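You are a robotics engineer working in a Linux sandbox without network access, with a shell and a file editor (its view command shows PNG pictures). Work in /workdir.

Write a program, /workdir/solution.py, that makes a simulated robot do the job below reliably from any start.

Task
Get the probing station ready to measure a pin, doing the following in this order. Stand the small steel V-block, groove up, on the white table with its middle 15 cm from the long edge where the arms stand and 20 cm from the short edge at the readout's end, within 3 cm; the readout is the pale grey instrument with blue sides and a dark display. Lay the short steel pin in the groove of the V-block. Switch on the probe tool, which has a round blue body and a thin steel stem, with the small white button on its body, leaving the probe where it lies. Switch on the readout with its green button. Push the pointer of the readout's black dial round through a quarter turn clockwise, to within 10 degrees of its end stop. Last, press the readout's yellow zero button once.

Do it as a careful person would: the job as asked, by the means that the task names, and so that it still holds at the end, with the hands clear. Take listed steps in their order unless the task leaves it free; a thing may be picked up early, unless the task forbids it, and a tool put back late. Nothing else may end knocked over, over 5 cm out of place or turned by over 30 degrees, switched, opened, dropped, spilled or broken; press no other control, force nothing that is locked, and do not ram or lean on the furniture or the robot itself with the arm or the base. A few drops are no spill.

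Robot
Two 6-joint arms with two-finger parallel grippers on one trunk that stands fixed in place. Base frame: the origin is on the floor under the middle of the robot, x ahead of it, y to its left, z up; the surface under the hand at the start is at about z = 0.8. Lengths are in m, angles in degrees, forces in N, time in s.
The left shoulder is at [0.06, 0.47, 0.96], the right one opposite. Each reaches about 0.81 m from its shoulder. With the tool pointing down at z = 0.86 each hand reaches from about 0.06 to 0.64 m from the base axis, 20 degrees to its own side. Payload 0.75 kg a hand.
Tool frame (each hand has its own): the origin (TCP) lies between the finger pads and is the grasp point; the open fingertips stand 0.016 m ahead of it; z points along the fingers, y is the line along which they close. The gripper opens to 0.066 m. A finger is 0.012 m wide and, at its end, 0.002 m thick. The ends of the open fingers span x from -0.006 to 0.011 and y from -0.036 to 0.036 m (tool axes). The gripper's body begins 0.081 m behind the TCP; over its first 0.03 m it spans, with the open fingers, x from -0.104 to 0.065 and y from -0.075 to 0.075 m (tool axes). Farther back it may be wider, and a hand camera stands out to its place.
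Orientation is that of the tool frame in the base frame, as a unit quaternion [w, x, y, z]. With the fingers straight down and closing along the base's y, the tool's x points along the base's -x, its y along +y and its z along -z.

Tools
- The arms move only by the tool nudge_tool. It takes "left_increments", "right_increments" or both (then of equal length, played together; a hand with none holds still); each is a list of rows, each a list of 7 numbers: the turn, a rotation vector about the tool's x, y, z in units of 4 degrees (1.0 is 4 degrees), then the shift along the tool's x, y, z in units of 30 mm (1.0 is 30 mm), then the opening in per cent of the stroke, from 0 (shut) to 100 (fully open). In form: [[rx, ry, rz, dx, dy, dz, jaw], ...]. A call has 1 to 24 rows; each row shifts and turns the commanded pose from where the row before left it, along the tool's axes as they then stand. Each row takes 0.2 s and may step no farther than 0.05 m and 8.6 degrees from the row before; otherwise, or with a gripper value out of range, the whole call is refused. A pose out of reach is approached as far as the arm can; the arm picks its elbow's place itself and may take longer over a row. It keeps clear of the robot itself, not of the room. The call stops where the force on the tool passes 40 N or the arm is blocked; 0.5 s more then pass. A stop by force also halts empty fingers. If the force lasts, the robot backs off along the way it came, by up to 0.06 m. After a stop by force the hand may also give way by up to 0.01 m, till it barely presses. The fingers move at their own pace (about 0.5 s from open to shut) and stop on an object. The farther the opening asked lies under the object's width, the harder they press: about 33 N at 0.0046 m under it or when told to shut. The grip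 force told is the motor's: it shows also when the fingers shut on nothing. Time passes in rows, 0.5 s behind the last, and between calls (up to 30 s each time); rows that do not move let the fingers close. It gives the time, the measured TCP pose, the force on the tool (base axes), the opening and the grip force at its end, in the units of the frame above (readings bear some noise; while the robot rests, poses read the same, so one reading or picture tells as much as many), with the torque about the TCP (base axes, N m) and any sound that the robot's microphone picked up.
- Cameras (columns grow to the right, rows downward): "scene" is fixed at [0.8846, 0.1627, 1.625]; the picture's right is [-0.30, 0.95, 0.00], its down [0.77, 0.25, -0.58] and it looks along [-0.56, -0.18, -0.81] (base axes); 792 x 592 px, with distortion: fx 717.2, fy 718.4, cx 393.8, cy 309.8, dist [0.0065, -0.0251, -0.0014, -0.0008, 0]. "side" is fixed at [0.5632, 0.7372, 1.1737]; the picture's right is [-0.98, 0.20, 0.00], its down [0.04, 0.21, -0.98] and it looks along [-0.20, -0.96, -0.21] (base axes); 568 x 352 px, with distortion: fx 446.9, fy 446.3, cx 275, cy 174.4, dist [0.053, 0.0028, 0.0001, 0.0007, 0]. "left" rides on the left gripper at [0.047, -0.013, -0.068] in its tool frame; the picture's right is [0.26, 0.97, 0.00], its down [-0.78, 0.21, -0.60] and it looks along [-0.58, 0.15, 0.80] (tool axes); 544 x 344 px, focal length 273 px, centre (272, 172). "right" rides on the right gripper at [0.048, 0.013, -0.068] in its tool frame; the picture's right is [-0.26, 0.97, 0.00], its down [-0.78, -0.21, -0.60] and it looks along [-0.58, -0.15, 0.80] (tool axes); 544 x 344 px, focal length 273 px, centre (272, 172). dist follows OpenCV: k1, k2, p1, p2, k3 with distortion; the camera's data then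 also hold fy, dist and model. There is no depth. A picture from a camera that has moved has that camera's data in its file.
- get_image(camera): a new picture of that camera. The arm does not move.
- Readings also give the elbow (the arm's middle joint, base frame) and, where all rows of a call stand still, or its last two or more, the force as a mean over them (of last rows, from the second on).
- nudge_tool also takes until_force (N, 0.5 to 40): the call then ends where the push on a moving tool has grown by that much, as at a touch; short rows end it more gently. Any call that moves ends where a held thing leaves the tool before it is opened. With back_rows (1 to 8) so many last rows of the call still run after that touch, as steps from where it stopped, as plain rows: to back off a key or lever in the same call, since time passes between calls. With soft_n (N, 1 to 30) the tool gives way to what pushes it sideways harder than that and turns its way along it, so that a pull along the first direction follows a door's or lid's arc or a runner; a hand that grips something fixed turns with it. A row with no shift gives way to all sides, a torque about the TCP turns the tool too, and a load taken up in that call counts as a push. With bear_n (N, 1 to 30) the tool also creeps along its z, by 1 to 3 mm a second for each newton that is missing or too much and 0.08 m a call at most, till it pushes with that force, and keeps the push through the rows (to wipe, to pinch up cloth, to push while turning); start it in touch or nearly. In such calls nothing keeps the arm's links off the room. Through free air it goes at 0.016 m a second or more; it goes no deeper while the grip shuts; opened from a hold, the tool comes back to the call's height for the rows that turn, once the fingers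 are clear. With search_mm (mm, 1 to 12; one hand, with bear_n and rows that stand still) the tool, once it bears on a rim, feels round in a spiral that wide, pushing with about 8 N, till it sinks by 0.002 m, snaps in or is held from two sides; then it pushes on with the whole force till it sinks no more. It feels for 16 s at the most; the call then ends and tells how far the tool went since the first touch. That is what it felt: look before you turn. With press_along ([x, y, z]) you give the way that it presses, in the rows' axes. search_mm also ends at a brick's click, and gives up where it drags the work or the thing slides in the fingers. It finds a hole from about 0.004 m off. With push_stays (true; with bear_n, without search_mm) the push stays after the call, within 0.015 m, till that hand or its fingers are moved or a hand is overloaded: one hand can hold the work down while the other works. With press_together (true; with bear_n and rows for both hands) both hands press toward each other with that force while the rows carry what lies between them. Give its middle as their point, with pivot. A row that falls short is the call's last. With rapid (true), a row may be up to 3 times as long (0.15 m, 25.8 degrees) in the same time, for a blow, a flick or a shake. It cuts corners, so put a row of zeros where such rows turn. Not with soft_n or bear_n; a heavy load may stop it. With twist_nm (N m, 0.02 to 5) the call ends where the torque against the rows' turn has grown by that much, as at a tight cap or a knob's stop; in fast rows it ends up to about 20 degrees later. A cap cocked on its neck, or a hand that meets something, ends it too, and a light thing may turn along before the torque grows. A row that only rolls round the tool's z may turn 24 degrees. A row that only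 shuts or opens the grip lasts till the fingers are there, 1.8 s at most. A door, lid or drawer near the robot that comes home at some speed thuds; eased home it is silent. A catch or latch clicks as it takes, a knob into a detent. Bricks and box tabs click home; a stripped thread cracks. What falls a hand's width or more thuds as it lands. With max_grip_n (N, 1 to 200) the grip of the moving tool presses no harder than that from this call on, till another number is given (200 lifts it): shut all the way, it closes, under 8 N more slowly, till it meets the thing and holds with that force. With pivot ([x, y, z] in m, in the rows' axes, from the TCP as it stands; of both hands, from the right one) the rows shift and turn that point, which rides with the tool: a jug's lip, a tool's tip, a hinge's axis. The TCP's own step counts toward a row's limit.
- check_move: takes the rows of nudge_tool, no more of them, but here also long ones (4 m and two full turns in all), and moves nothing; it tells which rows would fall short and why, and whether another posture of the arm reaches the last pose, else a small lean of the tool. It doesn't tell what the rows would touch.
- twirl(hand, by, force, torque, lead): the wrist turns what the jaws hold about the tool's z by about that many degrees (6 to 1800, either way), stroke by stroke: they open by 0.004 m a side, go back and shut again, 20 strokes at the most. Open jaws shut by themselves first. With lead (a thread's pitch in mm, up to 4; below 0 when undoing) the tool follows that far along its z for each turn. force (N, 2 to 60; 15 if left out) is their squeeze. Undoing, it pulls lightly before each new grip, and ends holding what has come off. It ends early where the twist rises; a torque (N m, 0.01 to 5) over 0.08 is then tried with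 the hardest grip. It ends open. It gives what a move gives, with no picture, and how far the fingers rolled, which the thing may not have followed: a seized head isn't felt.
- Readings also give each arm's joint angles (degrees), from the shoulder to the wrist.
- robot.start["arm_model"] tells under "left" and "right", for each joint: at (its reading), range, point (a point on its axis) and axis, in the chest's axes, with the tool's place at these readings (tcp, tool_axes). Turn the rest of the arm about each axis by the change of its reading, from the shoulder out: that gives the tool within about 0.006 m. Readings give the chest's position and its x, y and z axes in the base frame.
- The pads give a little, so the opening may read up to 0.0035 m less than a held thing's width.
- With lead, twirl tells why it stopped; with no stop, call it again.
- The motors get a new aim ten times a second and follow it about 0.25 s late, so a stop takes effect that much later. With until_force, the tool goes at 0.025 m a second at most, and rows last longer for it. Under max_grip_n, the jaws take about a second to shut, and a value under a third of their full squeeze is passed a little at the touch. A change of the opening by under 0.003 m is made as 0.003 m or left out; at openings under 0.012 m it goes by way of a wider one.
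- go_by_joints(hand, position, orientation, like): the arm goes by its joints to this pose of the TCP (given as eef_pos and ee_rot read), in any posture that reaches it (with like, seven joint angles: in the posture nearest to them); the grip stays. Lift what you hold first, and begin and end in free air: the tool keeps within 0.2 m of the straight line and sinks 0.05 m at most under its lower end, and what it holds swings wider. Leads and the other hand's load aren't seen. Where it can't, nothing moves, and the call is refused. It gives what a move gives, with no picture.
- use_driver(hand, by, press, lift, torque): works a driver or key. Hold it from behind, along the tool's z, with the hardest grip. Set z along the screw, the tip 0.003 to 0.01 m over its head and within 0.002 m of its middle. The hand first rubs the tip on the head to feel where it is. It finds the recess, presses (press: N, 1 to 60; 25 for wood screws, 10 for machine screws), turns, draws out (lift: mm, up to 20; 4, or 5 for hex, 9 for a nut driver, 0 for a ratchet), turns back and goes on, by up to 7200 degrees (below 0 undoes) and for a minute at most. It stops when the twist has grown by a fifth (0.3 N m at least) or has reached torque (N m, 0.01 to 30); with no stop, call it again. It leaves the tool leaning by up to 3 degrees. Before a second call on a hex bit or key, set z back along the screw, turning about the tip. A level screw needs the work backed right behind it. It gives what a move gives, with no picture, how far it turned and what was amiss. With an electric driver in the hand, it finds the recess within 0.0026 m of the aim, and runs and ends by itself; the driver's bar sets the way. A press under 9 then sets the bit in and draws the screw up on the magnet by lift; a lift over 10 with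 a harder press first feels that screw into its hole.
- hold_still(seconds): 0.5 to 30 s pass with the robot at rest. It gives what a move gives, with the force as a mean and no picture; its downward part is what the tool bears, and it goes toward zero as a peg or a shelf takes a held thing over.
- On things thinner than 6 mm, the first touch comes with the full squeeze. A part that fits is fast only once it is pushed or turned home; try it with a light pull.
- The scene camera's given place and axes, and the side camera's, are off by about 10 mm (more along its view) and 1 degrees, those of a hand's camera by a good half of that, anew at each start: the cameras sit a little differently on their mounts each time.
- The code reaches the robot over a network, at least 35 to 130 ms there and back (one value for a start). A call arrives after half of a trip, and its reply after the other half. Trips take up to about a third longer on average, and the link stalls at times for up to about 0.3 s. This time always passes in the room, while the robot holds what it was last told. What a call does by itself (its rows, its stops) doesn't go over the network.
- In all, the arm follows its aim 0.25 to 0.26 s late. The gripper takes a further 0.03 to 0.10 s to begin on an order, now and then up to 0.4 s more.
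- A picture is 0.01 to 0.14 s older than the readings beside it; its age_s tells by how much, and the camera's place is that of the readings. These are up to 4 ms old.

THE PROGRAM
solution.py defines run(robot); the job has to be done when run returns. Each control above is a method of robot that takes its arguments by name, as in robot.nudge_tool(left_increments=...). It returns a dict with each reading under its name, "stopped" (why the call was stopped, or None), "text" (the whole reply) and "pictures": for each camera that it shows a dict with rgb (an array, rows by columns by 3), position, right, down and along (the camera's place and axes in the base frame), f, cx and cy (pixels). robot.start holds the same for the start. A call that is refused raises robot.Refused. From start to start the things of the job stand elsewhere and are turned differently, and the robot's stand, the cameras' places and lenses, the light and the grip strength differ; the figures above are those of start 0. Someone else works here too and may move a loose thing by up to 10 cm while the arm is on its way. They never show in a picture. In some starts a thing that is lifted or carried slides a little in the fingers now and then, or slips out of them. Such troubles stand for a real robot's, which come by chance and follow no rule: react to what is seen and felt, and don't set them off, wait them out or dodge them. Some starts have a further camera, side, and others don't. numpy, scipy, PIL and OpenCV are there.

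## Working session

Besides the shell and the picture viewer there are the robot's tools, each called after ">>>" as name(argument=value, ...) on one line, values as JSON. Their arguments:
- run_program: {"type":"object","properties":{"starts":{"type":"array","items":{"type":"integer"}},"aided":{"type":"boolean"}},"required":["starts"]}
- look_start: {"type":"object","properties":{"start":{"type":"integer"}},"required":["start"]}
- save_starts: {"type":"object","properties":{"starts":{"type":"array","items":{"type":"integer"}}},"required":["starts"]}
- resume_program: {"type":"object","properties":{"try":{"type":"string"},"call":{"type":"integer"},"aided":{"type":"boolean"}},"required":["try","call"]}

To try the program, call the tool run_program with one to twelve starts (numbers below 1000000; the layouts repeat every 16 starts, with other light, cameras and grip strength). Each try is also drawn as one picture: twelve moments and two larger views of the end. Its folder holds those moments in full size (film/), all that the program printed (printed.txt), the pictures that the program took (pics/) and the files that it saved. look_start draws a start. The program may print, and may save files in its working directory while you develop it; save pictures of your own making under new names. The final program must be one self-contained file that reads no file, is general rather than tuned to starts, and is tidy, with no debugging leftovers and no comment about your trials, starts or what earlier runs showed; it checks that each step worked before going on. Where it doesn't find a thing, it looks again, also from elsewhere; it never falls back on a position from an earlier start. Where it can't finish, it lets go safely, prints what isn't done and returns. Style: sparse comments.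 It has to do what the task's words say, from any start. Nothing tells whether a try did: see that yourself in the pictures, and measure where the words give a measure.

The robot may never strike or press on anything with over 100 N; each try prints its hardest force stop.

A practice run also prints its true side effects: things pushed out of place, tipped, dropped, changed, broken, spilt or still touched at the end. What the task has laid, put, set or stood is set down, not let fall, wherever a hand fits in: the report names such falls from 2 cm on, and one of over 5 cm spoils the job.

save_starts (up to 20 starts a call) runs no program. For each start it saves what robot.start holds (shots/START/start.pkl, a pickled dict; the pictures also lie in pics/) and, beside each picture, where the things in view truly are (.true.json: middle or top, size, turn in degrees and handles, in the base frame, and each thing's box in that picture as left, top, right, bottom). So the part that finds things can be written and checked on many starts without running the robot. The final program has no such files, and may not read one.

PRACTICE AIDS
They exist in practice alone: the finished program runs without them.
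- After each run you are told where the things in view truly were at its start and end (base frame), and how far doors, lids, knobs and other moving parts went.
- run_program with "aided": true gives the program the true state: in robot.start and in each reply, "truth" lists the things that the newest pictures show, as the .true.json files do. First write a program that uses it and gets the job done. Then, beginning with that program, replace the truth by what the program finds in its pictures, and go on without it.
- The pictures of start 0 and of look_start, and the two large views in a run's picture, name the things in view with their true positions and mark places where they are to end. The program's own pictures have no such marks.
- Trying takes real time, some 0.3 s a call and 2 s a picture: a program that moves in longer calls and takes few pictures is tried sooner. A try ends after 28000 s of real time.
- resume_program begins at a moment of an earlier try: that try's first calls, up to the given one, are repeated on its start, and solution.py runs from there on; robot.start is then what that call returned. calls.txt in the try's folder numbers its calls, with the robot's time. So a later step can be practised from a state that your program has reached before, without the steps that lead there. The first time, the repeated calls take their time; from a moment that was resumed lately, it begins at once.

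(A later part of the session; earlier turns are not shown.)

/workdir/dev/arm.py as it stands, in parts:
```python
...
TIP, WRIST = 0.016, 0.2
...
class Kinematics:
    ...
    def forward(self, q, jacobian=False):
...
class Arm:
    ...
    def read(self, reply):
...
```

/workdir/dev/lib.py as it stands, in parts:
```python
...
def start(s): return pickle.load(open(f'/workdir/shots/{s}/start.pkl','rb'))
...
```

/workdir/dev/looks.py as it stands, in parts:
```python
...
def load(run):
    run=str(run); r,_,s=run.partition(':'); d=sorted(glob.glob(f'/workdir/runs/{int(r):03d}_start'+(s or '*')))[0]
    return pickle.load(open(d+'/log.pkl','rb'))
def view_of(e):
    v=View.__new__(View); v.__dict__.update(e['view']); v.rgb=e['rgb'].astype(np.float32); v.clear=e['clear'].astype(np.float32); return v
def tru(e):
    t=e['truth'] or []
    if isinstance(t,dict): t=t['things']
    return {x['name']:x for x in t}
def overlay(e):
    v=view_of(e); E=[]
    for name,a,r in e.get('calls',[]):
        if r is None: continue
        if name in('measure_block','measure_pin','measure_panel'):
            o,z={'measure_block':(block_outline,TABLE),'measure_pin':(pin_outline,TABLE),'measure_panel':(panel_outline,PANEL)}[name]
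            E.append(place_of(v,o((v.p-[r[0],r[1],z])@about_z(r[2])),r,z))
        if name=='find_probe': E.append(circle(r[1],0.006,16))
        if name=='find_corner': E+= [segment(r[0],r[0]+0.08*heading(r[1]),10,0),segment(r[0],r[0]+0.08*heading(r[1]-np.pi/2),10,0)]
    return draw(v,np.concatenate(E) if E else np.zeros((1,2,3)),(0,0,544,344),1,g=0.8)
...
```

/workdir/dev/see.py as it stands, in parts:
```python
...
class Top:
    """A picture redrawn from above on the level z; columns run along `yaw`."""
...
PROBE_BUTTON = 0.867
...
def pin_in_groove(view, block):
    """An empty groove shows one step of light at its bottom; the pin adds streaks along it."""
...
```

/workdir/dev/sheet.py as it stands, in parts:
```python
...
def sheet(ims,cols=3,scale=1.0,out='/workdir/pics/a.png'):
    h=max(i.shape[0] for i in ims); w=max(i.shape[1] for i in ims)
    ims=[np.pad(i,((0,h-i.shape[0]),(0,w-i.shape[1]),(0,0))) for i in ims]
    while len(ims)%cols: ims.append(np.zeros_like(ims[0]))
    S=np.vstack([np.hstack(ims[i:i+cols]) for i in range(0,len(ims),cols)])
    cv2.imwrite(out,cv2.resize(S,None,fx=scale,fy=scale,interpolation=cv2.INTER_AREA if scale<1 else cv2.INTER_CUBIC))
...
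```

View /workdir/pics/a.png

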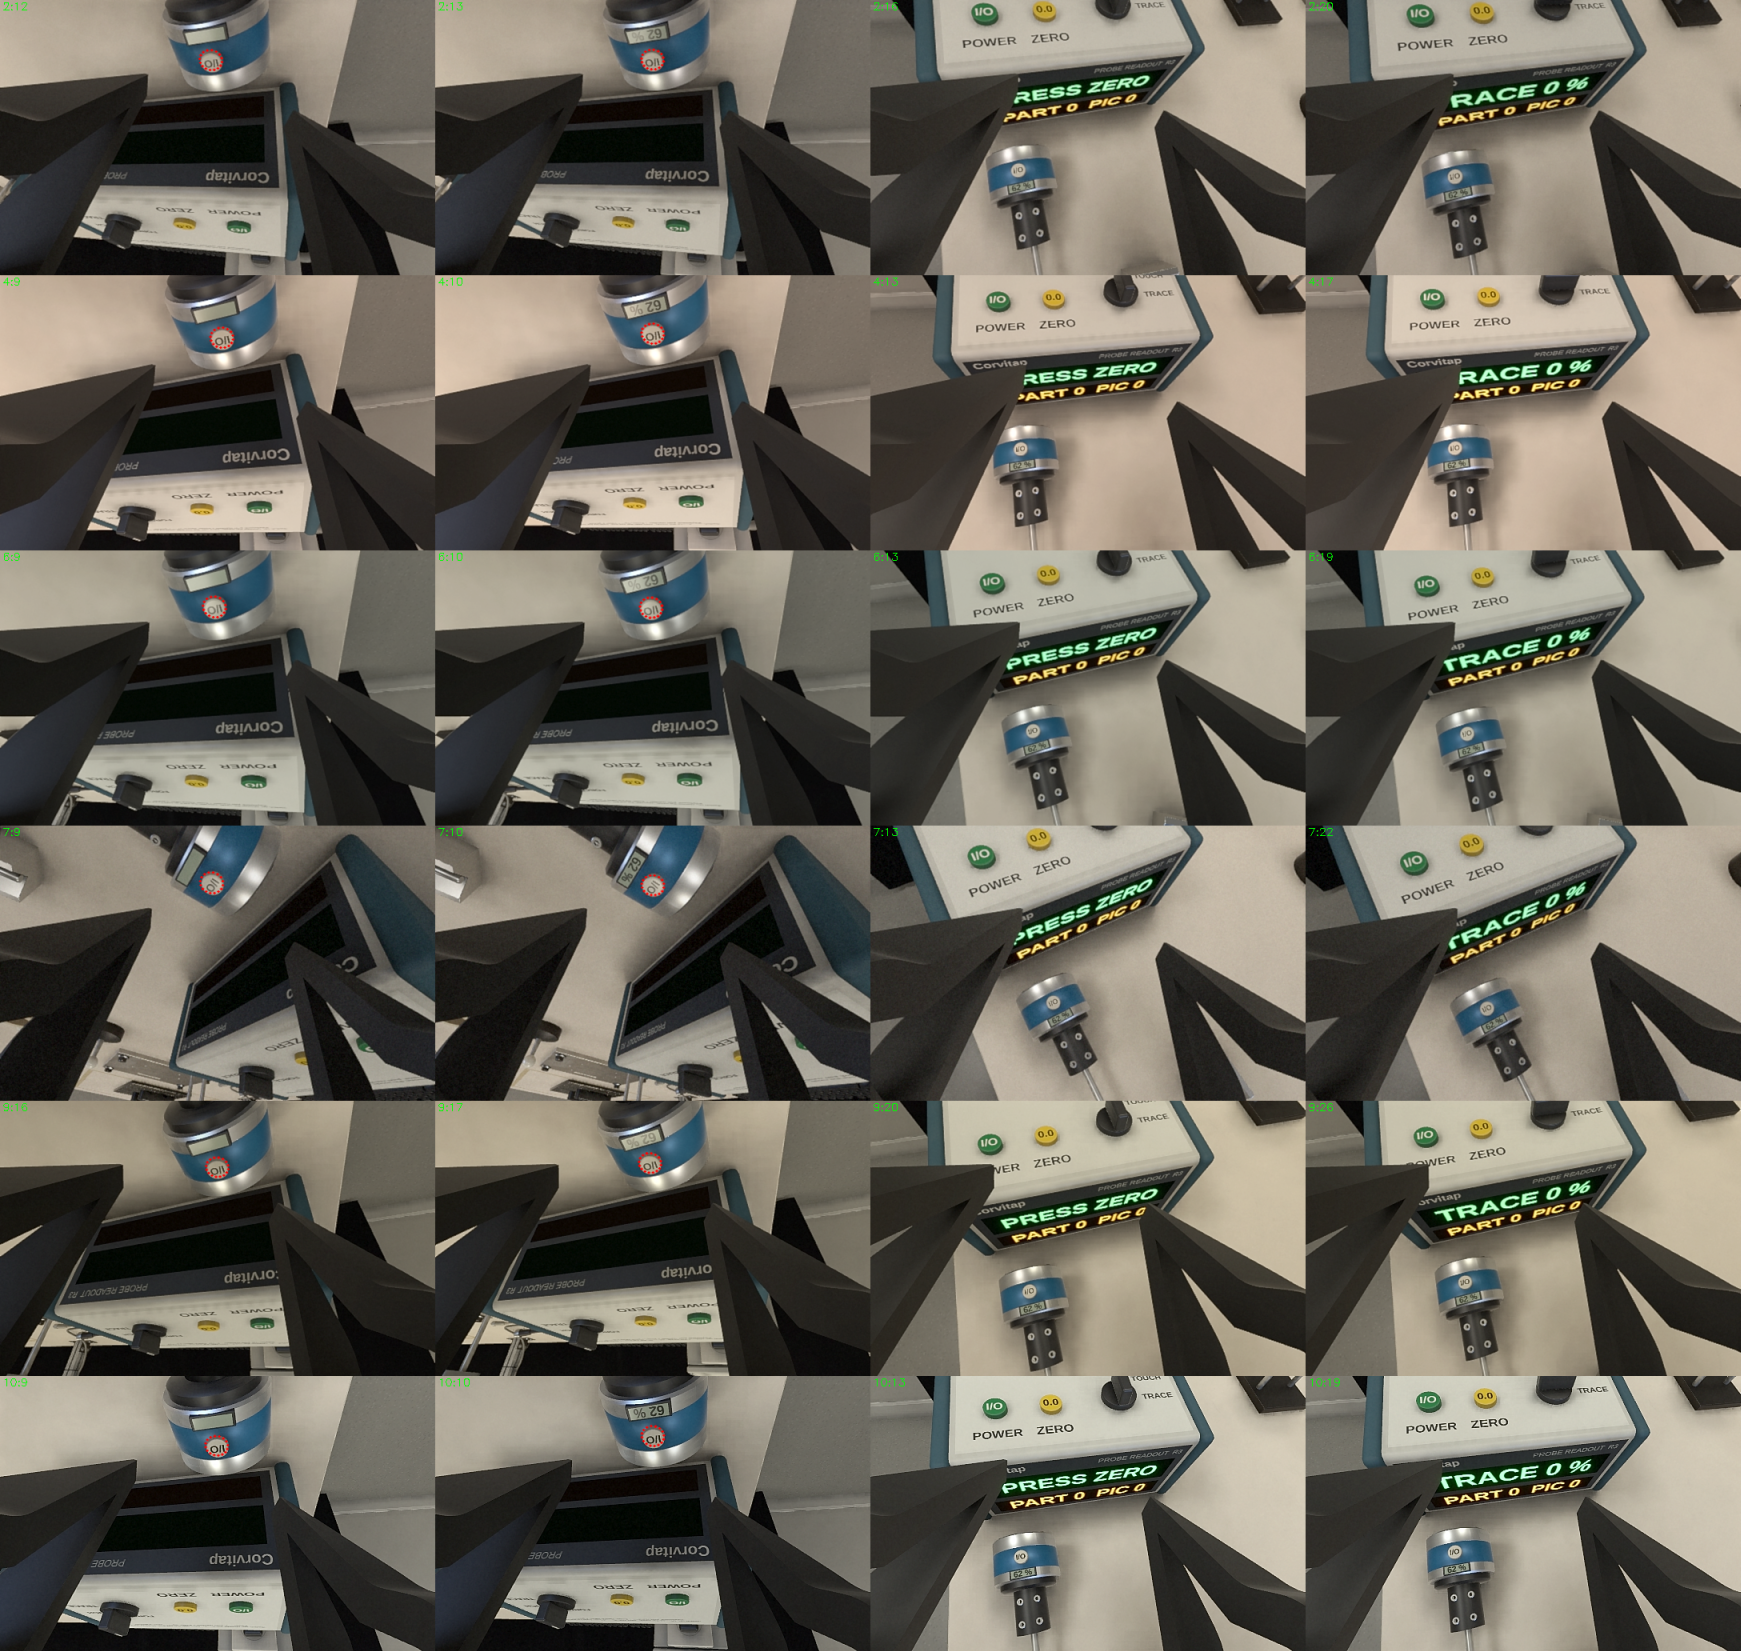

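```bash
cd /workdir; export OMP_NUM_THREADS=1; cat > dev/story.py <<'EOF'
__name__='x'
exec(open('/workdir/dev/looks.py').read())
import re
for run in sys.argv[1].split(','):
    L=load(run); r,s=run.split(':'); T=open(f'/workdir/runs/{int(r):03d}_start{s}/trace.txt').read().split('\n')
    print('=====',run); last={}
    for l in T:
        if l.startswith('DONE lay_pin') and len(sys.argv)<3: print(l); break
        m=re.match(r'  look #(\d+)',l)
        if m:
            t=tru(L[int(m[1])])
            for k,x in t.items():
                if any(w in k for w in ('V-block','pin','touch probe')) and 'centre' in x:
                    c=np.array(x['centre'])
                    if k not in last or np.linalg.norm(c-last[k])>0.003: print('     TRUE',k,c,x.get('yaw'),x.get('tilt'))
                    last[k]=c
        elif 'STOPPED' in l or l.startswith(('PLAN','SEARCH','DONE','SURVEY','FACE')) or 'measure_' in l or 'pin_in' in l or 'dial_' in l or 'THUD' in l or 'grip 0 ' in l or 'probe_on' in l or 'display' in l: print(l.strip()[:170])
EOF
python3 dev/story.py 16:2,16:3,16:9; grep -h pin_in_groove runs/01*/trace.txt | awk '{print $3,$4}' | tr '\n' ';'
```

```text
===== 16:2
SEARCH readout [ 0.64    0.062  -0.0262  0.      0.      0.    ]
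SEARCH table's edge (array([0.2193, 0.265 , 0.8   ]), np.float64(-0.00872664625997165), True)
     TRUE steel dowel pin [ 0.32  -0.05   0.804] -90.0 90
SEARCH V-block [0.4988 0.0252 1.4399 0.     0.     0.    ]
SURVEY goal [0.384 0.081 0.8  ] shift [0.0164 0.0173 0.    ] block [498.8  25.2  82.5   0.    0.    0. ] pin [323.6 -48.    0.    0.    0.    0. ] probe [0.533 0.192 0.86
PLAN left tilt 36 turn 270 heading 350 to [0.384 0.081] cost 6.3
measure_block #1 [495.8  17.6  81.7   0.    1.6  -1.4] share 0.80
measure_block #2 [493.7  19.4  82.9   1.    2.2  -1. ] share 0.77
grip 0 -> 0.05
STOPPED left stopped in row 5 (left hand): the held thing left the tool; the commanded pose is now the measured one
measure_block #3 [491.1  21.   84.1   1.4   2.6  -1.1] share 0.82
PLAN left tilt 36 turn 270 heading 350 to [0.384 0.081] cost 6.4
measure_block #4 [493.9  20.   82.9   0.8   1.3  -1.3] share 0.77
measure_block #5 [491.2  21.4  83.7   1.    2.1  -0.9] share 0.75
grip 0 -> 0.0503
measure_block #6 [385.9  78.8  79.4   0.8   1.7  -1.2] share 0.77
PLAN left tilt 12 turn 0 heading 259 to [0.386 0.079] cost 4.1
DONE stand_block t=72.7
PLAN left tilt 12 turn 0 heading 259 to [0.386 0.079] cost 4.1
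PLAN left tilt 12 turn 0 heading 259 to [0.386 0.079] cost 4.1
measure_pin #7 [324.8 -51.6 178.5   0.    0.    0. ] [0.53 0.01]
measure_pin #8 [322.4 -48.  174.5   0.    0.    0. ] [0.45 0.  ]
grip 0 -> 0.0065
     TRUE steel dowel pin [0.389 0.091 0.858] 166.0 94
measure_block #9 [386.7  86.7  80.5  -3.8   1.3  -2.3] share 0.72
     TRUE steel dowel pin [0.387 0.087 0.823] 173.0 90
measure_block #10 [388.3  85.9  79.1  -3.1   2.4  -1.9] share 0.73
pin_in_groove #10 True 2.76
DONE lay_pin t=112.8
===== 16:3
SEARCH readout [ 0.638   0.07   -0.0262  0.      0.      0.    ]
SEARCH table's edge (array([0.2124, 0.2806, 0.8   ]), np.float64(-0.00872664625997165), True)
     TRUE steel dowel pin [ 0.32  -0.05   0.804] -90.0 90
SEARCH V-block [ 0.3752 -0.0336  0.      0.      0.      0.    ]
SURVEY goal [0.3697 0.0879 0.8   ] shift [0.0091 0.0086 0.    ] block [375.2 -33.6   0.    0.    0.    0. ] pin [303.2 -40.8   0.    0.    0.    0. ] probe [0.522 0.195 0
PLAN right tilt 32 turn 0 heading 70 to [0.37  0.088] cost 3.8
measure_block #1 [397.3 -58.8  -3.1  -2.9  -2.8   2. ] share 0.71
measure_block #2 None share 0.00
measure_block #2 None share 0.00
SEARCH V-block [0.428  0.0336 3.0107 0.     0.     0.    ]
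PLAN left tilt 16 turn 180 heading 310 to [0.37  0.088] cost 2.8
measure_block #3 [434.4  41.1 176.3  -4.6  -1.    2.9] share 0.73
measure_block #4 [435.6  38.5  -3.3  -5.1  -1.2   2.8] share 0.81
grip 0 -> 0.0398
measure_block #5 [370.7  82.7 130.3  -5.6   1.2   1.6] share 0.88
PLAN left tilt 8 turn 0 heading 310 to [0.371 0.083] cost 2.4
DONE stand_block t=76.5
PLAN left tilt 8 turn 0 heading 310 to [0.371 0.083] cost 2.4
PLAN left tilt 8 turn 0 heading 310 to [0.371 0.083] cost 2.4
measure_pin #6 [312.8 -38.4  -2.    0.    0.    0. ] [0.63 0.06]
measure_pin #7 [318.8 -37.2   2.    0.    0.    0. ] [0.47 0.  ]
grip 0 -> 0.0066
     TRUE steel dowel pin [0.366 0.077 0.859] -140.0 89
measure_block #8 [368.8  82.5 130.   -3.7   0.6   0.2] share 0.70
     TRUE steel dowel pin [0.371 0.069 0.824] -141.0 90
measure_block #9 [367.7  81.3 130.2  -4.3   0.9   1.6] share 0.88
pin_in_groove #9 True 1.97
DONE lay_pin t=119.8
===== 16:9
SEARCH readout [0.646 0.076 0.    0.    0.    0.   ]
SEARCH table's edge (array([0.2183, 0.2739, 0.8   ]), np.float64(0.026179938779914945), True)
     TRUE steel dowel pin [ 0.32  -0.05   0.804] -90.0 90
SEARCH V-block [ 0.5012 -0.0792  1.1781  0.      0.      0.    ]
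SURVEY goal [0.3814 0.0905 0.8   ] shift [0.0079 0.0126 0.    ] block [501.2 -79.2  67.5   0.    0.    0. ] pin [321.2 -38.4   0.    0.    0.    0. ] probe [0.527 0.202 0
PLAN right tilt 36 turn 0 heading 70 to [0.381 0.09 ] cost 4.7
measure_block #1 [499.  -92.2  62.6  -1.8   0.7   0.2] share 0.88
measure_block #2 [497.2 -90.8  62.3  -1.    0.7   0.4] share 0.81
grip 0 -> 0.0397
measure_block #3 [384.1  90.8  69.7  -1.    1.    0.1] share 0.84
PLAN left tilt 8 turn 0 heading 250 to [0.384 0.091] cost 3.5
DONE stand_block t=55.5
PLAN left tilt 8 turn 0 heading 250 to [0.384 0.091] cost 3.5
PLAN left tilt 8 turn 0 heading 250 to [0.384 0.091] cost 3.5
measure_pin #4 [318.8 -39.6   2.    0.    0.    0. ] [0.59 0.  ]
measure_pin #5 [322.4 -42.    2.    0.    0.    0. ] [ 0.47 -0.01]
grip 0 -> 0.0067
     TRUE steel dowel pin [0.387 0.099 0.856] 163.0 87
measure_block #6 [383.9 103.2  75.6  -1.1  -0.5   0.7] share 0.44
     TRUE steel dowel pin [ 0.321 -0.05   0.804] -91.0 90
measure_block #7 None share 0.00
SEARCH V-block [0.326  0.1596 1.309  0.     0.     0.    ]
PLAN left tilt 8 turn 180 heading 310 to [0.381 0.09 ] cost 6.7
measure_block #8 [325.1 153.4  77.7  -2.2  -0.5   0.7] share 0.83
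measure_block #9 [326.  153.6  77.6   0.6   1.4   3.3] share 0.83
grip 0 -> 0.04
measure_block #10 [382.5  87.8 130.4  -2.9   0.7   0.3] share 0.87
PLAN left tilt 8 turn 0 heading 310 to [0.383 0.088] cost 6.5
DONE stand_block t=161.8
PLAN left tilt 8 turn 0 heading 310 to [0.383 0.088] cost 6.5
measure_pin #11 [319.2 -41.7   2.    0.    0.    0. ] [0.55 0.  ]
measure_pin #12 [321.6 -45.3  -2.    0.    0.    0. ] [ 0.47 -0.  ]
grip 0 -> 0.0067
     TRUE steel dowel pin [0.375 0.091 0.857] -144.0 90
measure_block #13 [383.   88.2 130.4  -2.2  -0.1   1.9] share 0.70
     TRUE steel dowel pin [0.383 0.08  0.823] -143.0 90
measure_block #14 [383.   87.5 130.1  -2.9   0.9   0.8] share 0.87
pin_in_groove #14 True 1.96
DONE lay_pin t=203.4
True 3.63;True 2.76;True 1.97;True 1.07;True 1.22;True 1.77;True 1.17;True 1.96;
```

```bash
cd /workdir; export OMP_NUM_THREADS=1; python3 - <<'EOF'
__name__='x'
exec(open('/workdir/dev/looks.py').read())
L=load('16:9')
for i in range(3,9):
    print(i,L[i]['time'],[(k,x.get('centre'),x.get('yaw')) for k,x in tru(L[i]).items() if 'lock' in k or 'pin' in k])
EOF
python3 dev/looks.py 16:9 'range(3,9)' 3 1.0; sed -n '/look #5/,/look #8/p' runs/016_start9/trace.txt | cut -c1-130
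```

```text
3 55.5 [('vee block', [0.386, 0.088, 0.816], 162.0), ('steel dowel pin', [0.32, -0.05, 0.804], -90.0)]
4 66.7 [('vee block', [0.386, 0.088, 0.816], 162.0), ('steel dowel pin', [0.32, -0.05, 0.804], -90.0)]
5 68.9 [('vee block', [0.386, 0.088, 0.816], 162.0), ('steel dowel pin', [0.32, -0.05, 0.804], -90.0)]
6 89.0 [('vee block', [0.386, 0.088, 0.816], 162.0), ('steel dowel pin', [0.387, 0.099, 0.856], 163.0)]
7 119.0 [('vee block', [0.347, 0.126, 0.816], 165.0), ('steel dowel pin', [0.321, -0.05, 0.804], -91.0)]
8 134.2 [('vee block', [0.325, 0.148, 0.816], 164.0), ('steel dowel pin', [0.321, -0.05, 0.804], -91.0)]
  look #5 left t=68.9 mount [-0.5  8.  -2.9] 1.00
    measure_pin #5 [322.4 -42.    2.    0.    0.    0. ] [ 0.47 -0.01]
      grip 0.028 -> 0.0281
      line l [ 0.328 -0.042  0.835] err [ 1.1 -0.9 -0.9] q [65. 53. 50. -8. 75. 69.] F [ 1. -4.  5.] op 0.0281
      line l [ 0.328 -0.042  0.825] err [-0.1 -0.4 -0.8] q [65. 53. 51. -7. 73. 69.] F [ 2. -3.  6.] op 0.0281
      line l [ 0.328 -0.042  0.822] err [-0.3  0.3 -2.4] q [65. 53. 52. -7. 72. 69.] F [ 2. -5.  3.] op 0.0281
      line l [ 0.328 -0.042  0.819] err [-0.2 -0.1  0.1] q [65. 53. 52. -7. 72. 69.] F [-5. 11.  4.] op 0.0281
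      line l [ 0.328 -0.042  0.816] err [-0.2  0.2  1. ] q [65. 53. 52. -7. 72. 69.] F [-0.  1.  5.] op 0.0281
      line l [ 0.328 -0.042  0.813] err [ 0.1 -0.2  3.9] q [65. 53. 52. -8. 72. 69.] F [ 0. -3. 12.] op 0.0287
      line l [ 0.328 -0.042  0.81 ] err [ 0.1 -0.3  6.9] q [65. 53. 52. -8. 72. 69.] F [-7. 15. 13.] op 0.029
      grip 0 -> 0.0067
      line l [ 0.328 -0.042  0.862] err [-0.4  1.9  0.2] q [65. 50. 49. -8. 78. 68.] F [ 1. -0. -8.] op 0.0067
      line l [0.386 0.097 0.869] err [-0.3  1.6  0.6] q [ 46.  31.  82.   8.  63. -68.] F [ 5. -7. -5.] op 0.0067
  look #6 left t=89.0 mount [-0.5  8.  -2.9] 1.00
    measure_block #6 [383.9 103.2  75.6  -1.1  -0.5   0.7] share 0.44
      line l [ 0.328 -0.042  0.869] err [-0.6  0.4 -1.9] q [65. 50. 47. -7. 79. 68.] F [-10.  24.  -2.] op 0.0067
      line l [ 0.328 -0.042  0.829] err [-1.5 -0.6 -0.3] q [65. 53. 51. -8. 74. 69.] F [ 1. -4.  6.] op 0.0067
      line l [ 0.328 -0.042  0.826] err [-0.9  0.  -1.4] q [65. 53. 51. -8. 73. 69.] F [ 2. -7.  5.] op 0.0067
      line l [ 0.328 -0.042  0.823] err [-0.8  0.  -2. ] q [65. 53. 51. -8. 73. 69.] F [-11.  22.   1.] op 0.0067
      line l [ 0.328 -0.042  0.82 ] err [-0.3 -1.   0.4] q [65. 53. 51. -8. 73. 69.] F [1. 0. 5.] op 0.0067
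      line l [ 0.328 -0.042  0.817] err [ 0.1 -1.6  0.2] q [65. 53. 52. -8. 72. 69.] F [  6. -16.  10.] op 0.0067
      line l [ 0.328 -0.042  0.814] err [ 0.2 -1.7  3.3] q [65. 53. 51. -8. 72. 69.] F [-0. -0.  7.] op 0.0067
      line l [ 0.328 -0.042  0.811] err [ 0.3 -1.8  6.3] q [65. 53. 52. -8. 72. 69.] F [-11.  21.   8.] op 0.0067
      grip 0.014 -> 0.0136
      line l [ 0.328 -0.044  0.848] err [-0.2 -0.1  0.5] q [65. 51. 50. -7. 75. 69.] F [ 2. -4. -8.] op 0.0136
      line l [ 0.328 -0.044  0.888] err [ 0.  -0.8 -1.5] q [65. 50. 45. -7. 81. 68.] F [ 1. -1. -8.] op 0.0136
      line l [0.298 0.018 1.   ] err [ 1.  -0.9  0.7] q [65. 29. 61. -7. 86. 68.] F [ 10. -22.   4.] op 0.0136
      travel l [0.378 0.093 1.   ] err [0.2 0.1 0.7] q [ 47.  25.  67.   7.  84. -63.] F [ 14. -16.   3.] op 0.0136
      grip 0.066 -> 0.0658
      line l [0.378 0.093 0.874] err [ 1.4  0.1 -2. ] q [ 47.  31.  82.   8.  63. -67.] F [ 1. -2.  6.] op 0.0658
  look #7 left t=119.0 mount [-0.5  8.  -2.9] 1.00
    measure_block #7 None share 0.00
      line l [0.38  0.093 0.912] err [ 0.5  2.2 -1.6] q [ 47.  28.  79.   7.  69. -66.] F [ 0. -0. -9.] op 0.0658
      line l [0.38  0.095 1.   ] err [0.8 0.8 1.1] q [ 47.  25.  67.   7.  85. -65.] F [ 1. -1. -8.] op 0.0658
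      travel l [0.28 0.47 1.14] err [ 1.1 -0.3  1.2] q [ -0. -24.  98.   0. 106.  -1.] F [10. -1.  7.] op 0.0658
SEARCH V-block [0.326  0.1596 1.309  0.     0.     0.    ]
PLAN left tilt 8 turn 180 heading 310 to [0.381 0.09 ] cost 6.7
      travel l [0.321 0.181 1.   ] err [ 0.3  0.8 -0.2] q [ 44.   4.  97.   7.  75. -62.] F [-9. 10. -3.] op 0.0658
      grip 0.066 -> 0.0658
      line l [0.321 0.181 0.915] err [-0.1 -2.3  2.2] q [ 45.   9. 107.   8.  60. -64.] F [ 2. -0.  5.] op 0.0658
  look #8 left t=134.2 mount [-0.5  8.  -2.9] 1.00
```

View /workdir/pics/a.png

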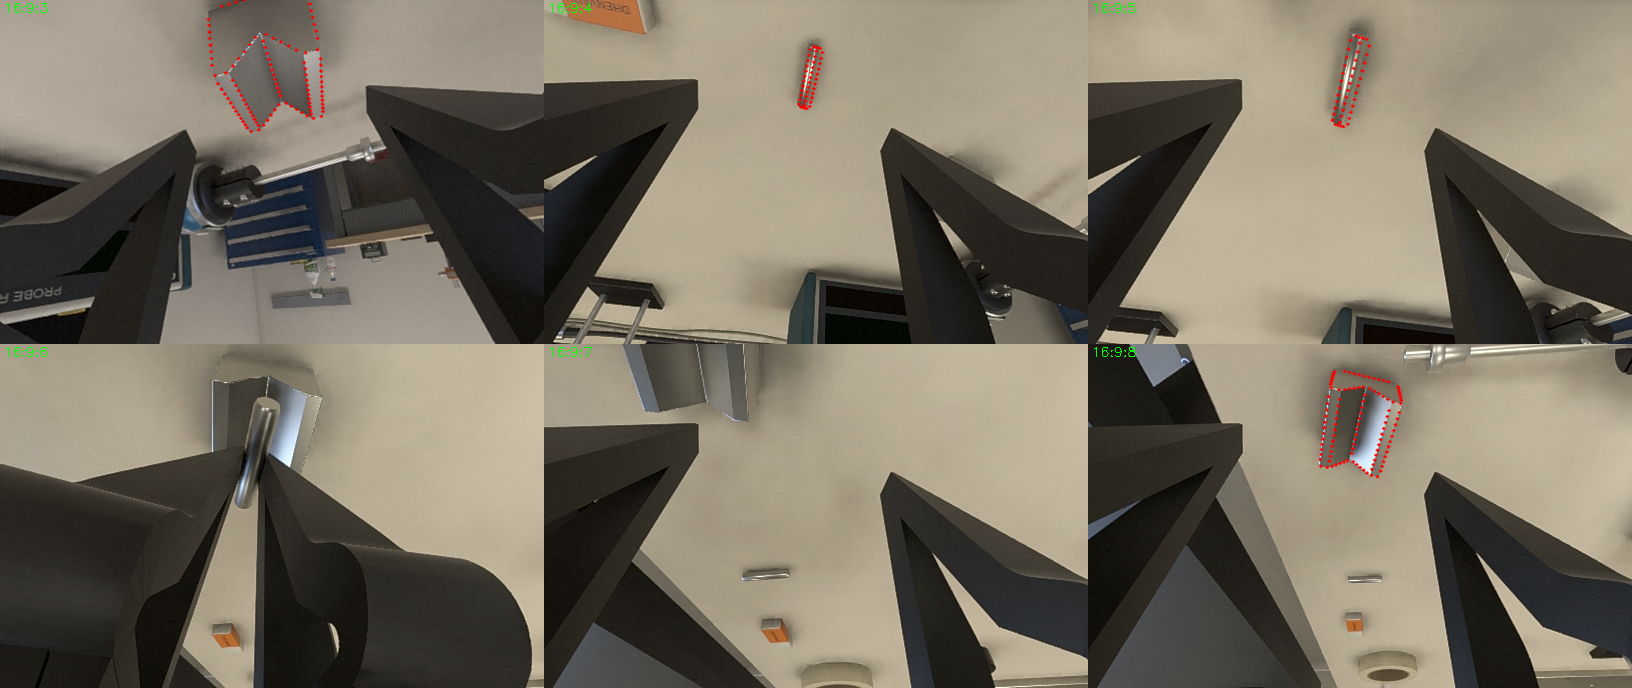

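```bash
cd /workdir; export OMP_NUM_THREADS=1; sed -i "s/('V-block','pin','touch probe')/('vee block','pin','probe tool')/" dev/story.py; grep -n -B2 -A2 'STOPPED' runs/016_start7/trace.txt runs/010_start5/trace.txt | cut -d: -f2- | sed 's/runs[^ ]*//' | cut -c1-190; grep -h 'PLAN\|FACE' runs/016_start7/trace.txt runs/010_start5/trace.txt | uniq; python3 -c "
import pickle
L=pickle.load(open('runs/016_start7/log.pkl','rb'))
print([x['name'] for x in L[9]['truth']])"; grep -h 'refused\|Refused' runs/016_start2/printed.txt
```

```text
      grip 0 -> 0.0395
      line r [ 0.649 -0.061  0.851] err [ -5.1  -3.5 -25.2] q [ 30.  61.  46.  31.  34. -43.] F [  6.   4. -17.] op 0.0395
32:      STOPPED right stopped in row 5 (right hand): the force on the tool passed its limit at 40 N (the readings are from after the stop); the commanded pose is now the measured one
      line r [ 0.649 -0.061  0.851] err [ -4.7  -2.4 -21.4] q [ 30.  61.  46.  31.  34. -43.] F [ 2.  2. -1.] op 0.0395
34:      STOPPED right stopped in row 4 (right hand): the force on the tool passed its limit at 40 N (the readings are from after the stop); the commanded pose is now the measured one
      line r [ 0.649 -0.061  0.851] err [ -6.4  -3.2 -25.6] q [ 30.  61.  47.  32.  34. -43.] F [16.  8. -2.] op 0.0395
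      line r [ 0.649 -0.061  0.851] err [ -2.5  -2.  -17.6] q [ 30.  61.  46.  31.  34. -42.] F [  3.   2. -15.] op 0.0395
37:      STOPPED right stopped in row 18 (right hand): the force on the tool passed its limit at 40 N (the readings are from after the stop); the commanded pose is now the measured one
      line r [0.499 0.041 0.851] err [  5.8 -12.9 -26.7] q [48. 49. 70.  7. 16. -8.] F [ 2.  1. -2.] op 0.0395
39:      STOPPED right stopped in row 5 (right hand): the held thing left the tool; the commanded pose is now the measured one
      line r [0.499 0.041 0.851] err [0.1 0.3 1.5] q [49. 47. 71.  4. 15. -5.] F [-5. -3. -1.] op 0.0
      grip 0.066 -> 0.0661
--
      line l [0.583 0.062 0.845] err [ -4.8   2.7 -26.1] q [ 45.  55.  56. -35.  44.  59.] F [ 13. -11. -20.] op 0.0396
      line l [0.583 0.062 0.845] err [ -4.8   3.1 -24.9] q [ 45.  55.  56. -35.  45.  59.] F [ 12. -12. -19.] op 0.0396
29:      STOPPED left stopped in row 5 (left hand): the force on the tool passed its limit at 40 N (the readings are from after the stop); the commanded pose is now the measured one
      line l [0.583 0.062 0.845] err [ -4.    2.1 -23.5] q [ 45.  55.  56. -35.  45.  59.] F [-4.  4. -3.] op 0.0396
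31:      STOPPED left stopped in row 4 (left hand): the force on the tool passed its limit at 40 N (the readings are from after the stop); the commanded pose is now the measured one
      line l [0.583 0.062 0.845] err [ -5.3   3.  -25.6] q [ 45.  55.  56. -35.  44.  59.] F [-2.  1. -2.] op 0.0396
      line l [0.496 0.054 0.845] err [-1.5  1.8 -8. ] q [ 32.  49.  64.  43.  59. -88.] F [-20.  11.  -0.] op 0.0396
PLAN right tilt 48 turn 0 heading 50 to [0.5   0.042] cost 35.9
PLAN right tilt 40 turn 0 heading 47 to [0.503 0.033] cost 21.7
FACE left tilt 58 heading -35 y-up -0.12
PLAN left tilt 40 turn 180 heading 260 to [0.496 0.054] cost 16.1
PLAN right tilt 36 turn 0 heading 80 to [0.497 0.053] cost 12.1
['vee block', 'table readout end', 'steel dowel pin', 'probe power button', 'readout power button', 'readout mode dial', 'readout zero button', 'probe tool', 'probe readout', 'probe roller', 'probe readout cord', 'probe readout plug', 'eraser']
Refused: it found no way there; nothing moved
```

```bash
cd /workdir; export OMP_NUM_THREADS=1; cat > /tmp/m.py <<'EOF'
__name__='x'
exec(open('/workdir/dev/looks.py').read())
class Rb: pass
for d in sorted(glob.glob('/workdir/runs/01[06]_start*')):
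    M=pickle.load(open(d+'/moves.pkl','rb')); s=int(d.split('start')[1]); K={k:Kinematics(start(s),k) for k in('left','right')}
    n=0; print(d[-11:])
    for a,m in zip(M,M[1:]):
        if 0.036<m['opening']<0.053 and (n<2 or s in(5,7)) and 0.036<a['opening']<0.053:
            n+=1
            p,R,J=K[m['side']].forward(m['q'],True)
            print('  ',m['side'][0],'t',m['time'],'z %.3f cmd z %.3f'%(m['p'][2],K[m['side']].forward(m['command'])[0][2]),'q',np.degrees(m['q']).round(1)[1:3],'lag',np.degrees(m['q']-m['command']).round(1),'F',m['force'].round(),'arm %.2f'%-J[2,1])
EOF
python3 /tmp/m.py | cut -c1-170
```

```text
Traceback (most recent call last):
  File "/tmp/m.py", line 5, in <module>
    M=pickle.load(open(d+'/moves.pkl','rb')); s=int(d.split('start')[1]); K={k:Kinematics(start(s),k) for k in('left','right')}
                  ~~~~^^^^^^^^^^^^^^^^^^^^^
FileNotFoundError: [Errno 2] No such file or directory: '/workdir/runs/010_start0/moves.pkl'
```

```bash
cd /workdir; export OMP_NUM_THREADS=1; sed -i 's/01\[06\]_start/016_start/' /tmp/m.py; python3 /tmp/m.py | cut -c1-170
```

```text
016_start10
   l t 37.5 z 0.841 cmd z 0.891 q [47.6 64.5] lag [-0.1  3.8  1.3  0.1 -0.1 -0.6] F [ -2.   2. -14.] arm 0.63
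   l t 39.0 z 0.843 cmd z 0.891 q [47.6 64.3] lag [-0.1  3.7  1.  -0.1  0.2 -0.2] F [  5.  -4. -13.] arm 0.63
/016_start2
   l t 56.3 z 0.842 cmd z 0.890 q [47.1 65.5] lag [-0.1  3.8  1.2  0.1 -0.4  0.1] F [  1.  -2. -14.] arm 0.61
   l t 57.7 z 0.843 cmd z 0.891 q [47.1 65.1] lag [-0.   3.8  0.8  0.3  0.2  0.2] F [  2.  -2. -12.] arm 0.61
/016_start3
   l t 61.4 z 0.834 cmd z 0.877 q [45.3 64.4] lag [-0.   3.9  0.5  0.4  0.4 -0.1] F [ -1.   3. -14.] arm 0.57
   l t 63.9 z 0.837 cmd z 0.866 q [27.5 96.7] lag [ 0.1  3.3  0.1 -0.5  0.2  0.4] F [ 13. -17. -11.] arm 0.49
/016_start4
   r t 37.0 z 0.844 cmd z 0.877 q [ 23.2 106.2] lag [ 0.   3.2  1.  -0.2 -0.   0.2] F [ -2.  -1. -17.] arm 0.49
   r t 41.5 z 0.845 cmd z 0.861 q [44.5 67.1] lag [-0.1  0.8  1.2 -0.3 -0.2  0.4] F [-14. -24.  -3.] arm 0.62
/016_start6
   r t 37.3 z 0.844 cmd z 0.885 q [33.7 88.6] lag [ 0.1  3.5  0.8 -0.2  0.3  0.1] F [ -0.   0. -15.] arm 0.57
   r t 41.8 z 0.844 cmd z 0.862 q [45.6 66.3] lag [-0.2  0.9  1.2  0.3 -0.2 -0.2] F [-13. -20.  -2.] arm 0.64
/016_start7
   r t 38.5 z 0.826 cmd z 0.897 q [60.7 46.5] lag [-0.2  4.9  1.2 -0.   0.2 -0.2] F [  6.   4. -17.] arm 0.71
   r t 40.3 z 0.831 cmd z 0.898 q [60.7 45.9] lag [-0.1  4.8  0.6 -0.4  0.6 -0. ] F [-8. -5. -0.] arm 0.71
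   r t 41.1 z 0.830 cmd z 0.856 q [60.7 45.9] lag [-0.   1.8  0.4  0.   0.5 -0.3] F [ 2.  2. -1.] arm 0.71
   r t 42.6 z 0.827 cmd z 0.893 q [60.5 46.7] lag [-0.   4.7  0.8 -0.1  0.6 -0.2] F [-5. -2. -1.] arm 0.71
   r t 43.4 z 0.826 cmd z 0.853 q [60.6 46.7] lag [-0.   1.9  0.5  0.2  0.2 -0.7] F [16.  8. -2.] arm 0.71
   r t 45.0 z 0.834 cmd z 0.898 q [60.5 45.7] lag [ 0.   4.7  0.4 -0.6  0.8  0.3] F [  3.   2. -15.] arm 0.71
   r t 49.1 z 0.825 cmd z 0.888 q [48.8 70.3] lag [-1.6  5.2 -0.2  4.9  1.5 -5.6] F [-12. -11.  -1.] arm 0.67
   r t 49.9 z 0.825 cmd z 0.847 q [48.9 70.2] lag [-0.   1.7  0.3 -0.6  0.2  0.4] F [ 2.  1. -2.] arm 0.67
/016_start8
   l t 33.2 z 0.835 cmd z 0.884 q [45.3 66. ] lag [ 0.2  4.   1.1 -0.2  0.1  0. ] F [  1.  -2. -15.] arm 0.61
   l t 34.6 z 0.838 cmd z 0.885 q [45.2 65.7] lag [ 0.   3.9  0.8 -0.   0.2 -0.1] F [ 10. -12. -11.] arm 0.61
/016_start9
   r t 37.6 z 0.837 cmd z 0.879 q [35.6 88.3] lag [-0.   3.6  0.8 -0.3  0.3 -0. ] F [ -2.  -1. -14.] arm 0.57
   r t 42.2 z 0.837 cmd z 0.857 q [46.  68.6] lag [-0.1  0.9  1.4  0.  -0.2 -0. ] F [-13. -22.  -2.] arm 0.64
```

```bash
cd /workdir; ls runs/016_start7 runs/016_start7/film; sed -n 20,31p runs/016_start7/trace.txt | cut -c1-150; echo; sed -n 18,36p runs/010_start5/trace.txt | cut -c1-150; grep -n 'nudge' runs/016_start7/calls.txt | sed -n 5,22p | cut -c1-120
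```

```text
runs/016_start7:
calls.txt
film
film.png
log.pkl
moves.pkl
pics
printed.txt
solution.py
trace.txt

runs/016_start7/film:
00_0s.png
01_24s.png
02_35s.png
03_55s.png
04_72s.png
05_83s.png
06_100s.png
07_113s.png
08_137s.png
09_162s.png
10_182s.png
11_203s.png
      line r [ 0.599 -0.121  0.878] err [-0.9  0.4 -1.2] q [ 27.  40.  77.  47.  26. -62.] F [4. 1. 6.] op 0.0661
  look #1 right t=26.0 mount [-5.6 -4.   1.6] 1.00
    measure_block #1 [649.9 -62.3  52.9   2.2   0.3   0.4] share 0.87
      grip 0.066 -> 0.0661
      line r [ 0.632 -0.087  0.856] err [-1.2 -0.8 -2.8] q [ 29.  51.  61.  39.  29. -52.] F [-19. -10.   3.] op 0.0661
  look #2 right t=29.7 mount [-5.6 -4.   1.6] 1.00
    measure_block #2 [649.6 -60.9  52.8   1.2   0.5   0.1] share 0.86
      line r [ 0.649 -0.062  0.857] err [-0.6 -0.8 -2.5] q [ 30.  59.  46.  30.  34. -42.] F [-24. -13.   2.] op 0.0661
      line r [ 0.649 -0.062  0.825] err [-1.6 -0.5 -2. ] q [ 30.  61.  47.  34.  31. -45.] F [ 1. -1.  4.] op 0.0661
      line r [ 0.649 -0.062  0.825] err [-0.7  0.6 -0.8] q [ 30.  61.  47.  35.  31. -46.] F [4. 2. 4.] op 0.0661
      grip 0 -> 0.0395
      line r [ 0.649 -0.061  0.851] err [ -5.1  -3.5 -25.2] q [ 30.  61.  46.  31.  34. -43.] F [  6.   4. -17.] op 0.0395

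    measure_block #1 [586.   63.  174.3  -3.7   0.7   1.7] share 0.89
      grip 0.066 -> 0.066
      line l [0.569 0.066 0.865] err [-0.8 -0.4  0.2] q [ 46.  48.  62. -36.  44.  60.] F [-16.  16.   2.] op 0.066
  look #2 left t=24.2 mount [4.5 1.8 1.9] 0.97
    measure_block #2 [583.9  61.6 174.4  -5.    0.3   1.1] share 0.85
      line l [0.584 0.062 0.852] err [-0.6  0.4 -1. ] q [ 45.  52.  56. -35.  44.  58.] F [-18.  18.   3.] op 0.066
      line l [0.584 0.062 0.82 ] err [ 0.1  0.9 -0.6] q [ 45.  55.  56. -38.  42.  62.] F [-0. -1.  5.] op 0.066
      line l [0.584 0.062 0.82 ] err [-0.4  0.4 -1.6] q [ 45.  55.  56. -37.  42.  62.] F [-13.  16.   4.] op 0.066
      grip 0 -> 0.0396
      line l [0.583 0.062 0.845] err [ -4.8   2.7 -26.1] q [ 45.  55.  56. -35.  44.  59.] F [ 13. -11. -20.] op 0.0396
      line l [0.583 0.062 0.845] err [ -4.8   3.1 -24.9] q [ 45.  55.  56. -35.  45.  59.] F [ 12. -12. -19.] op 0.0396
      STOPPED left stopped in row 5 (left hand): the force on the tool passed its limit at 40 N (the readings are from after the stop); the commanded 
      line l [0.583 0.062 0.845] err [ -4.    2.1 -23.5] q [ 45.  55.  56. -35.  45.  59.] F [-4.  4. -3.] op 0.0396
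      STOPPED left stopped in row 4 (left hand): the force on the tool passed its limit at 40 N (the readings are from after the stop); the commanded 
      line l [0.583 0.062 0.845] err [ -5.3   3.  -25.6] q [ 45.  55.  56. -35.  44.  59.] F [-2.  1. -2.] op 0.0396
      line l [0.496 0.054 0.845] err [-1.5  1.8 -8. ] q [ 32.  49.  64.  43.  59. -88.] F [-20.  11.  -0.] op 0.0396
      line l [0.496 0.054 0.824] err [-0.3  1.8 -1.8] q [ 32.  51.  64.  45.  57. -90.] F [-4.  4.  6.] op 0.0396
      line l [0.496 0.054 0.821] err [-0.1  1.1  0.8] q [ 32.  51.  64.  45.  57. -91.] F [-6.  6.  8.] op 0.0396
      line l [0.496 0.054 0.818] err [0.6 0.4 3.7] q [ 32.  51.  64.  45.  57. -91.] F [-12.   9.   8.] op 0.0396
11:11 29.7 s nudge_tool
13:13 32.3 s nudge_tool
14:14 34.1 s nudge_tool
15:15 35.3 s nudge_tool
16:16 36.9 s nudge_tool
17:17 38.5 s nudge_tool
18:18 40.3 s nudge_tool
20:20 42.6 s nudge_tool
22:22 45.0 s nudge_tool
23:23 49.1 s nudge_tool
25:25 52.1 s nudge_tool
27:27 55.1 s nudge_tool
28:28 56.7 s nudge_tool
29:29 58.3 s nudge_tool
31:31 61.7 s nudge_tool
32:32 63.5 s nudge_tool
34:34 66.9 s nudge_tool
36:36 69.8 s nudge_tool
```

```bash
cd /workdir; export OMP_NUM_THREADS=1; cat > /tmp/m.py <<'EOF'
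__name__='x'
exec(open('/workdir/dev/looks.py').read())
for d in ['/workdir/runs/016_start7']:
    M=pickle.load(open(d+'/moves.pkl','rb')); s=int(d.split('start')[1]); K={k:Kinematics(start(s),k) for k in('left','right')}
    prev={}
    for m in M:
        a=prev.get(m['side']); prev[m['side']]=m
        if a is None: continue
        p,R,J=K[m['side']].forward(m['q'],True)
        dq=np.degrees(m['q']-a['q'])[1]
        wrist=np.linalg.norm((p - WRIST * R[:, 2] - K[m['side']].shoulder)[:2])
        if dq<-0.3 and -J[2,1]>0.6 or 48<m['time']<60:
            print('  ',m['side'][0],'t',m['time'],'dq %.1f'%dq,'z %.3f'%m['p'][2],'lag',np.degrees(m['q']-m['command']).round(1)[:3],'model %.1f'%(0.17-1.37*J[2,1]+3.59*wrist),'F',m['force'].round(),'arm %.2f wrist %.2f'%(-J[2,1],wrist),m['opening'])
EOF
python3 /tmp/m.py | cut -c1-170 | head -40
```

```text
   r t 38.5 dq -0.7 z 0.826 lag [-0.2  4.9  1.2] model 3.2 F [  6.   4. -17.] arm 0.71 wrist 0.58 0.0395
   r t 49.1 dq -11.7 z 0.825 lag [-1.6  5.2 -0.2] model 3.0 F [-12. -11.  -1.] arm 0.67 wrist 0.53 0.0395
   r t 49.9 dq 0.0 z 0.825 lag [-0.   1.7  0.3] model 3.0 F [ 2.  1. -2.] arm 0.67 wrist 0.53 0.0395
   r t 52.1 dq -2.4 z 0.853 lag [-0.2  2.9 -0. ] model 3.0 F [-3. -4. -1.] arm 0.67 wrist 0.53 0.0
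   r t 52.9 dq -0.0 z 0.853 lag [-0.   1.7  0.4] model 3.0 F [-5. -3. -1.] arm 0.67 wrist 0.53 0.0
   r t 55.1 dq -0.1 z 0.853 lag [-0.   1.6  0.4] model 3.0 F [3. 3. 0.] arm 0.67 wrist 0.53 0.0661
   r t 56.7 dq -3.5 z 0.889 lag [-0.   2.7  1.1] model 3.0 F [ 1.  1. -8.] arm 0.67 wrist 0.52 0.0661
   r t 58.3 dq -4.7 z 0.861 lag [-0.1  2.6  0.1] model 2.8 F [14. 13. -7.] arm 0.63 wrist 0.48 0.0661
   r t 61.7 dq -4.0 z 0.901 lag [-0.1  2.8  0.6] model 2.8 F [ -0.  -1. -10.] arm 0.63 wrist 0.48 0.0661
   r t 63.5 dq -7.1 z 1.003 lag [-0.1  2.6  0.5] model 2.8 F [ 1. -2. -8.] arm 0.63 wrist 0.48 0.0661
   r t 86.1 dq -4.5 z 0.865 lag [0.2 2.9 0.5] model 2.7 F [-2.  1. -8.] arm 0.61 wrist 0.48 0.0061
   r t 100.2 dq -2.5 z 0.881 lag [0.1 3.  0.1] model 3.0 F [-1. -1. -9.] arm 0.67 wrist 0.54 0.0141
   r t 103.4 dq -6.0 z 0.867 lag [-0.2  2.8 -0.2] model 2.8 F [15. 16. -4.] arm 0.63 wrist 0.50 0.0657
   r t 106.7 dq -3.7 z 0.908 lag [-0.1  2.5  1. ] model 2.8 F [ 1.  0. -8.] arm 0.63 wrist 0.50 0.0657
   r t 108.5 dq -5.0 z 1.003 lag [-0.1  2.5  0.8] model 2.8 F [-1.  0. -8.] arm 0.63 wrist 0.50 0.0657
   l t 160.9 dq -2.3 z 0.945 lag [ 0.2  2.9 -0.2] model 2.9 F [ 19. -12.  -4.] arm 0.64 wrist 0.52 0.0657
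   l t 162.1 dq -0.9 z 0.944 lag [0.2 2.9 0. ] model 2.9 F [ 19. -13.  -4.] arm 0.64 wrist 0.51 0.0657
   l t 163.3 dq -0.8 z 0.944 lag [ 0.4  2.9 -0. ] model 2.9 F [ 19. -14.  -5.] arm 0.64 wrist 0.51 0.0661
   l t 164.5 dq -0.5 z 0.944 lag [ 0.6  3.  -0.4] model 2.9 F [ 15. -11.  -5.] arm 0.63 wrist 0.51 0.0661
   l t 165.7 dq -0.7 z 0.944 lag [ 0.6  2.9 -0.2] model 2.8 F [ 17. -14.  -5.] arm 0.63 wrist 0.50 0.0661
   l t 166.9 dq -0.4 z 0.944 lag [ 0.6  2.8 -0.1] model 2.8 F [ 18. -14.  -5.] arm 0.63 wrist 0.50 0.0661
   l t 168.1 dq -0.4 z 0.944 lag [0.7 2.7 0. ] model 2.8 F [ 8. -8. -7.] arm 0.63 wrist 0.50 0.0661
   l t 176.3 dq -0.6 z 0.943 lag [-0.2  2.5  0. ] model 2.8 F [ 17. -10.  -4.] arm 0.62 wrist 0.49 0.0657
   l t 178.1 dq -2.5 z 0.974 lag [-0.   2.6  1. ] model 2.8 F [ 4. -4. -7.] arm 0.62 wrist 0.49 0.0657
```

View /workdir/runs/016_start7/film/02_35s.png

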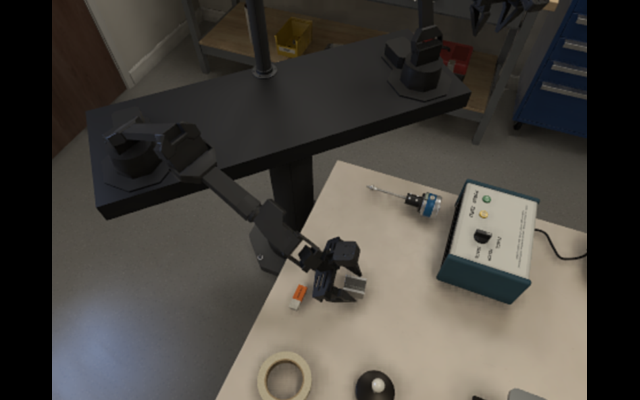

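```bash
cd /workdir; export OMP_NUM_THREADS=1; cat > /tmp/p6.py <<'EOF'
__name__='x'
exec(open('/workdir/dev/looks.py').read())
ims=[]; emp=[]
for d in sorted(glob.glob('/workdir/runs/01[06]_start*')):
    L=pickle.load(open(d+'/log.pkl','rb')); s=d.split('/')[-1].replace('_start',':')
    yaw=np.radians([tru(e)['probe readout']['yaw'] for e in L if 'probe readout' in tru(e)][0]+90)
    pr=[(i,e,c[2]) for i,e in enumerate(L) for c in e.get('calls',[]) if c[0]=='find_probe' and i>5]
    if d[-12:].find('016')>=0:
      for i,e,r in pr[-2:]:
        top=Top(view_of(e),PROBE_BUTTON,r[1],0.03,0.0003,yaw)
        im=(np.clip(np.exp(top.log)*230,0,255))[:,:,::-1].astype(np.uint8)
        ims.append(lab(np.ascontiguousarray(im),f'{s}:{i}'))
    for i,e in enumerate(L):
        for c in e.get('calls',[]):
            t=tru(e)
            if c[0]=='measure_block' and c[2] is not None and e['opening']>0.06:
                has='steel dowel pin' in t and t['steel dowel pin']['centre'][2]>0.815
                pin_in_groove(view_of(e),c[2]); emp.append((has,round(float(pin_in_groove.last),2)))
print(sorted(x for h,x in emp if not h)); print(sorted(x for h,x in emp if h))
sheet(ims,8,1.1)
EOF
python3 /tmp/p6.py
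```

```text
[0.1, 0.15, 0.17, 0.19, 0.2, 0.23, 0.23, 0.24, 0.25, 0.26, 0.27, 0.27, 0.27, 0.31, 0.33, 0.33, 0.34, 0.35, 0.37, 0.38, 0.38, 0.47, 0.48, 0.53, 0.54, 0.55, 0.56, 0.61, 0.73, 0.78, 0.79, 0.81, 0.81, 0.84, 0.86, 0.91, 0.93, 0.94, 1.16, 1.4]
[1.07, 1.17, 1.22, 1.23, 1.77, 1.9, 1.96, 1.97, 2.09, 2.76, 3.63]
```

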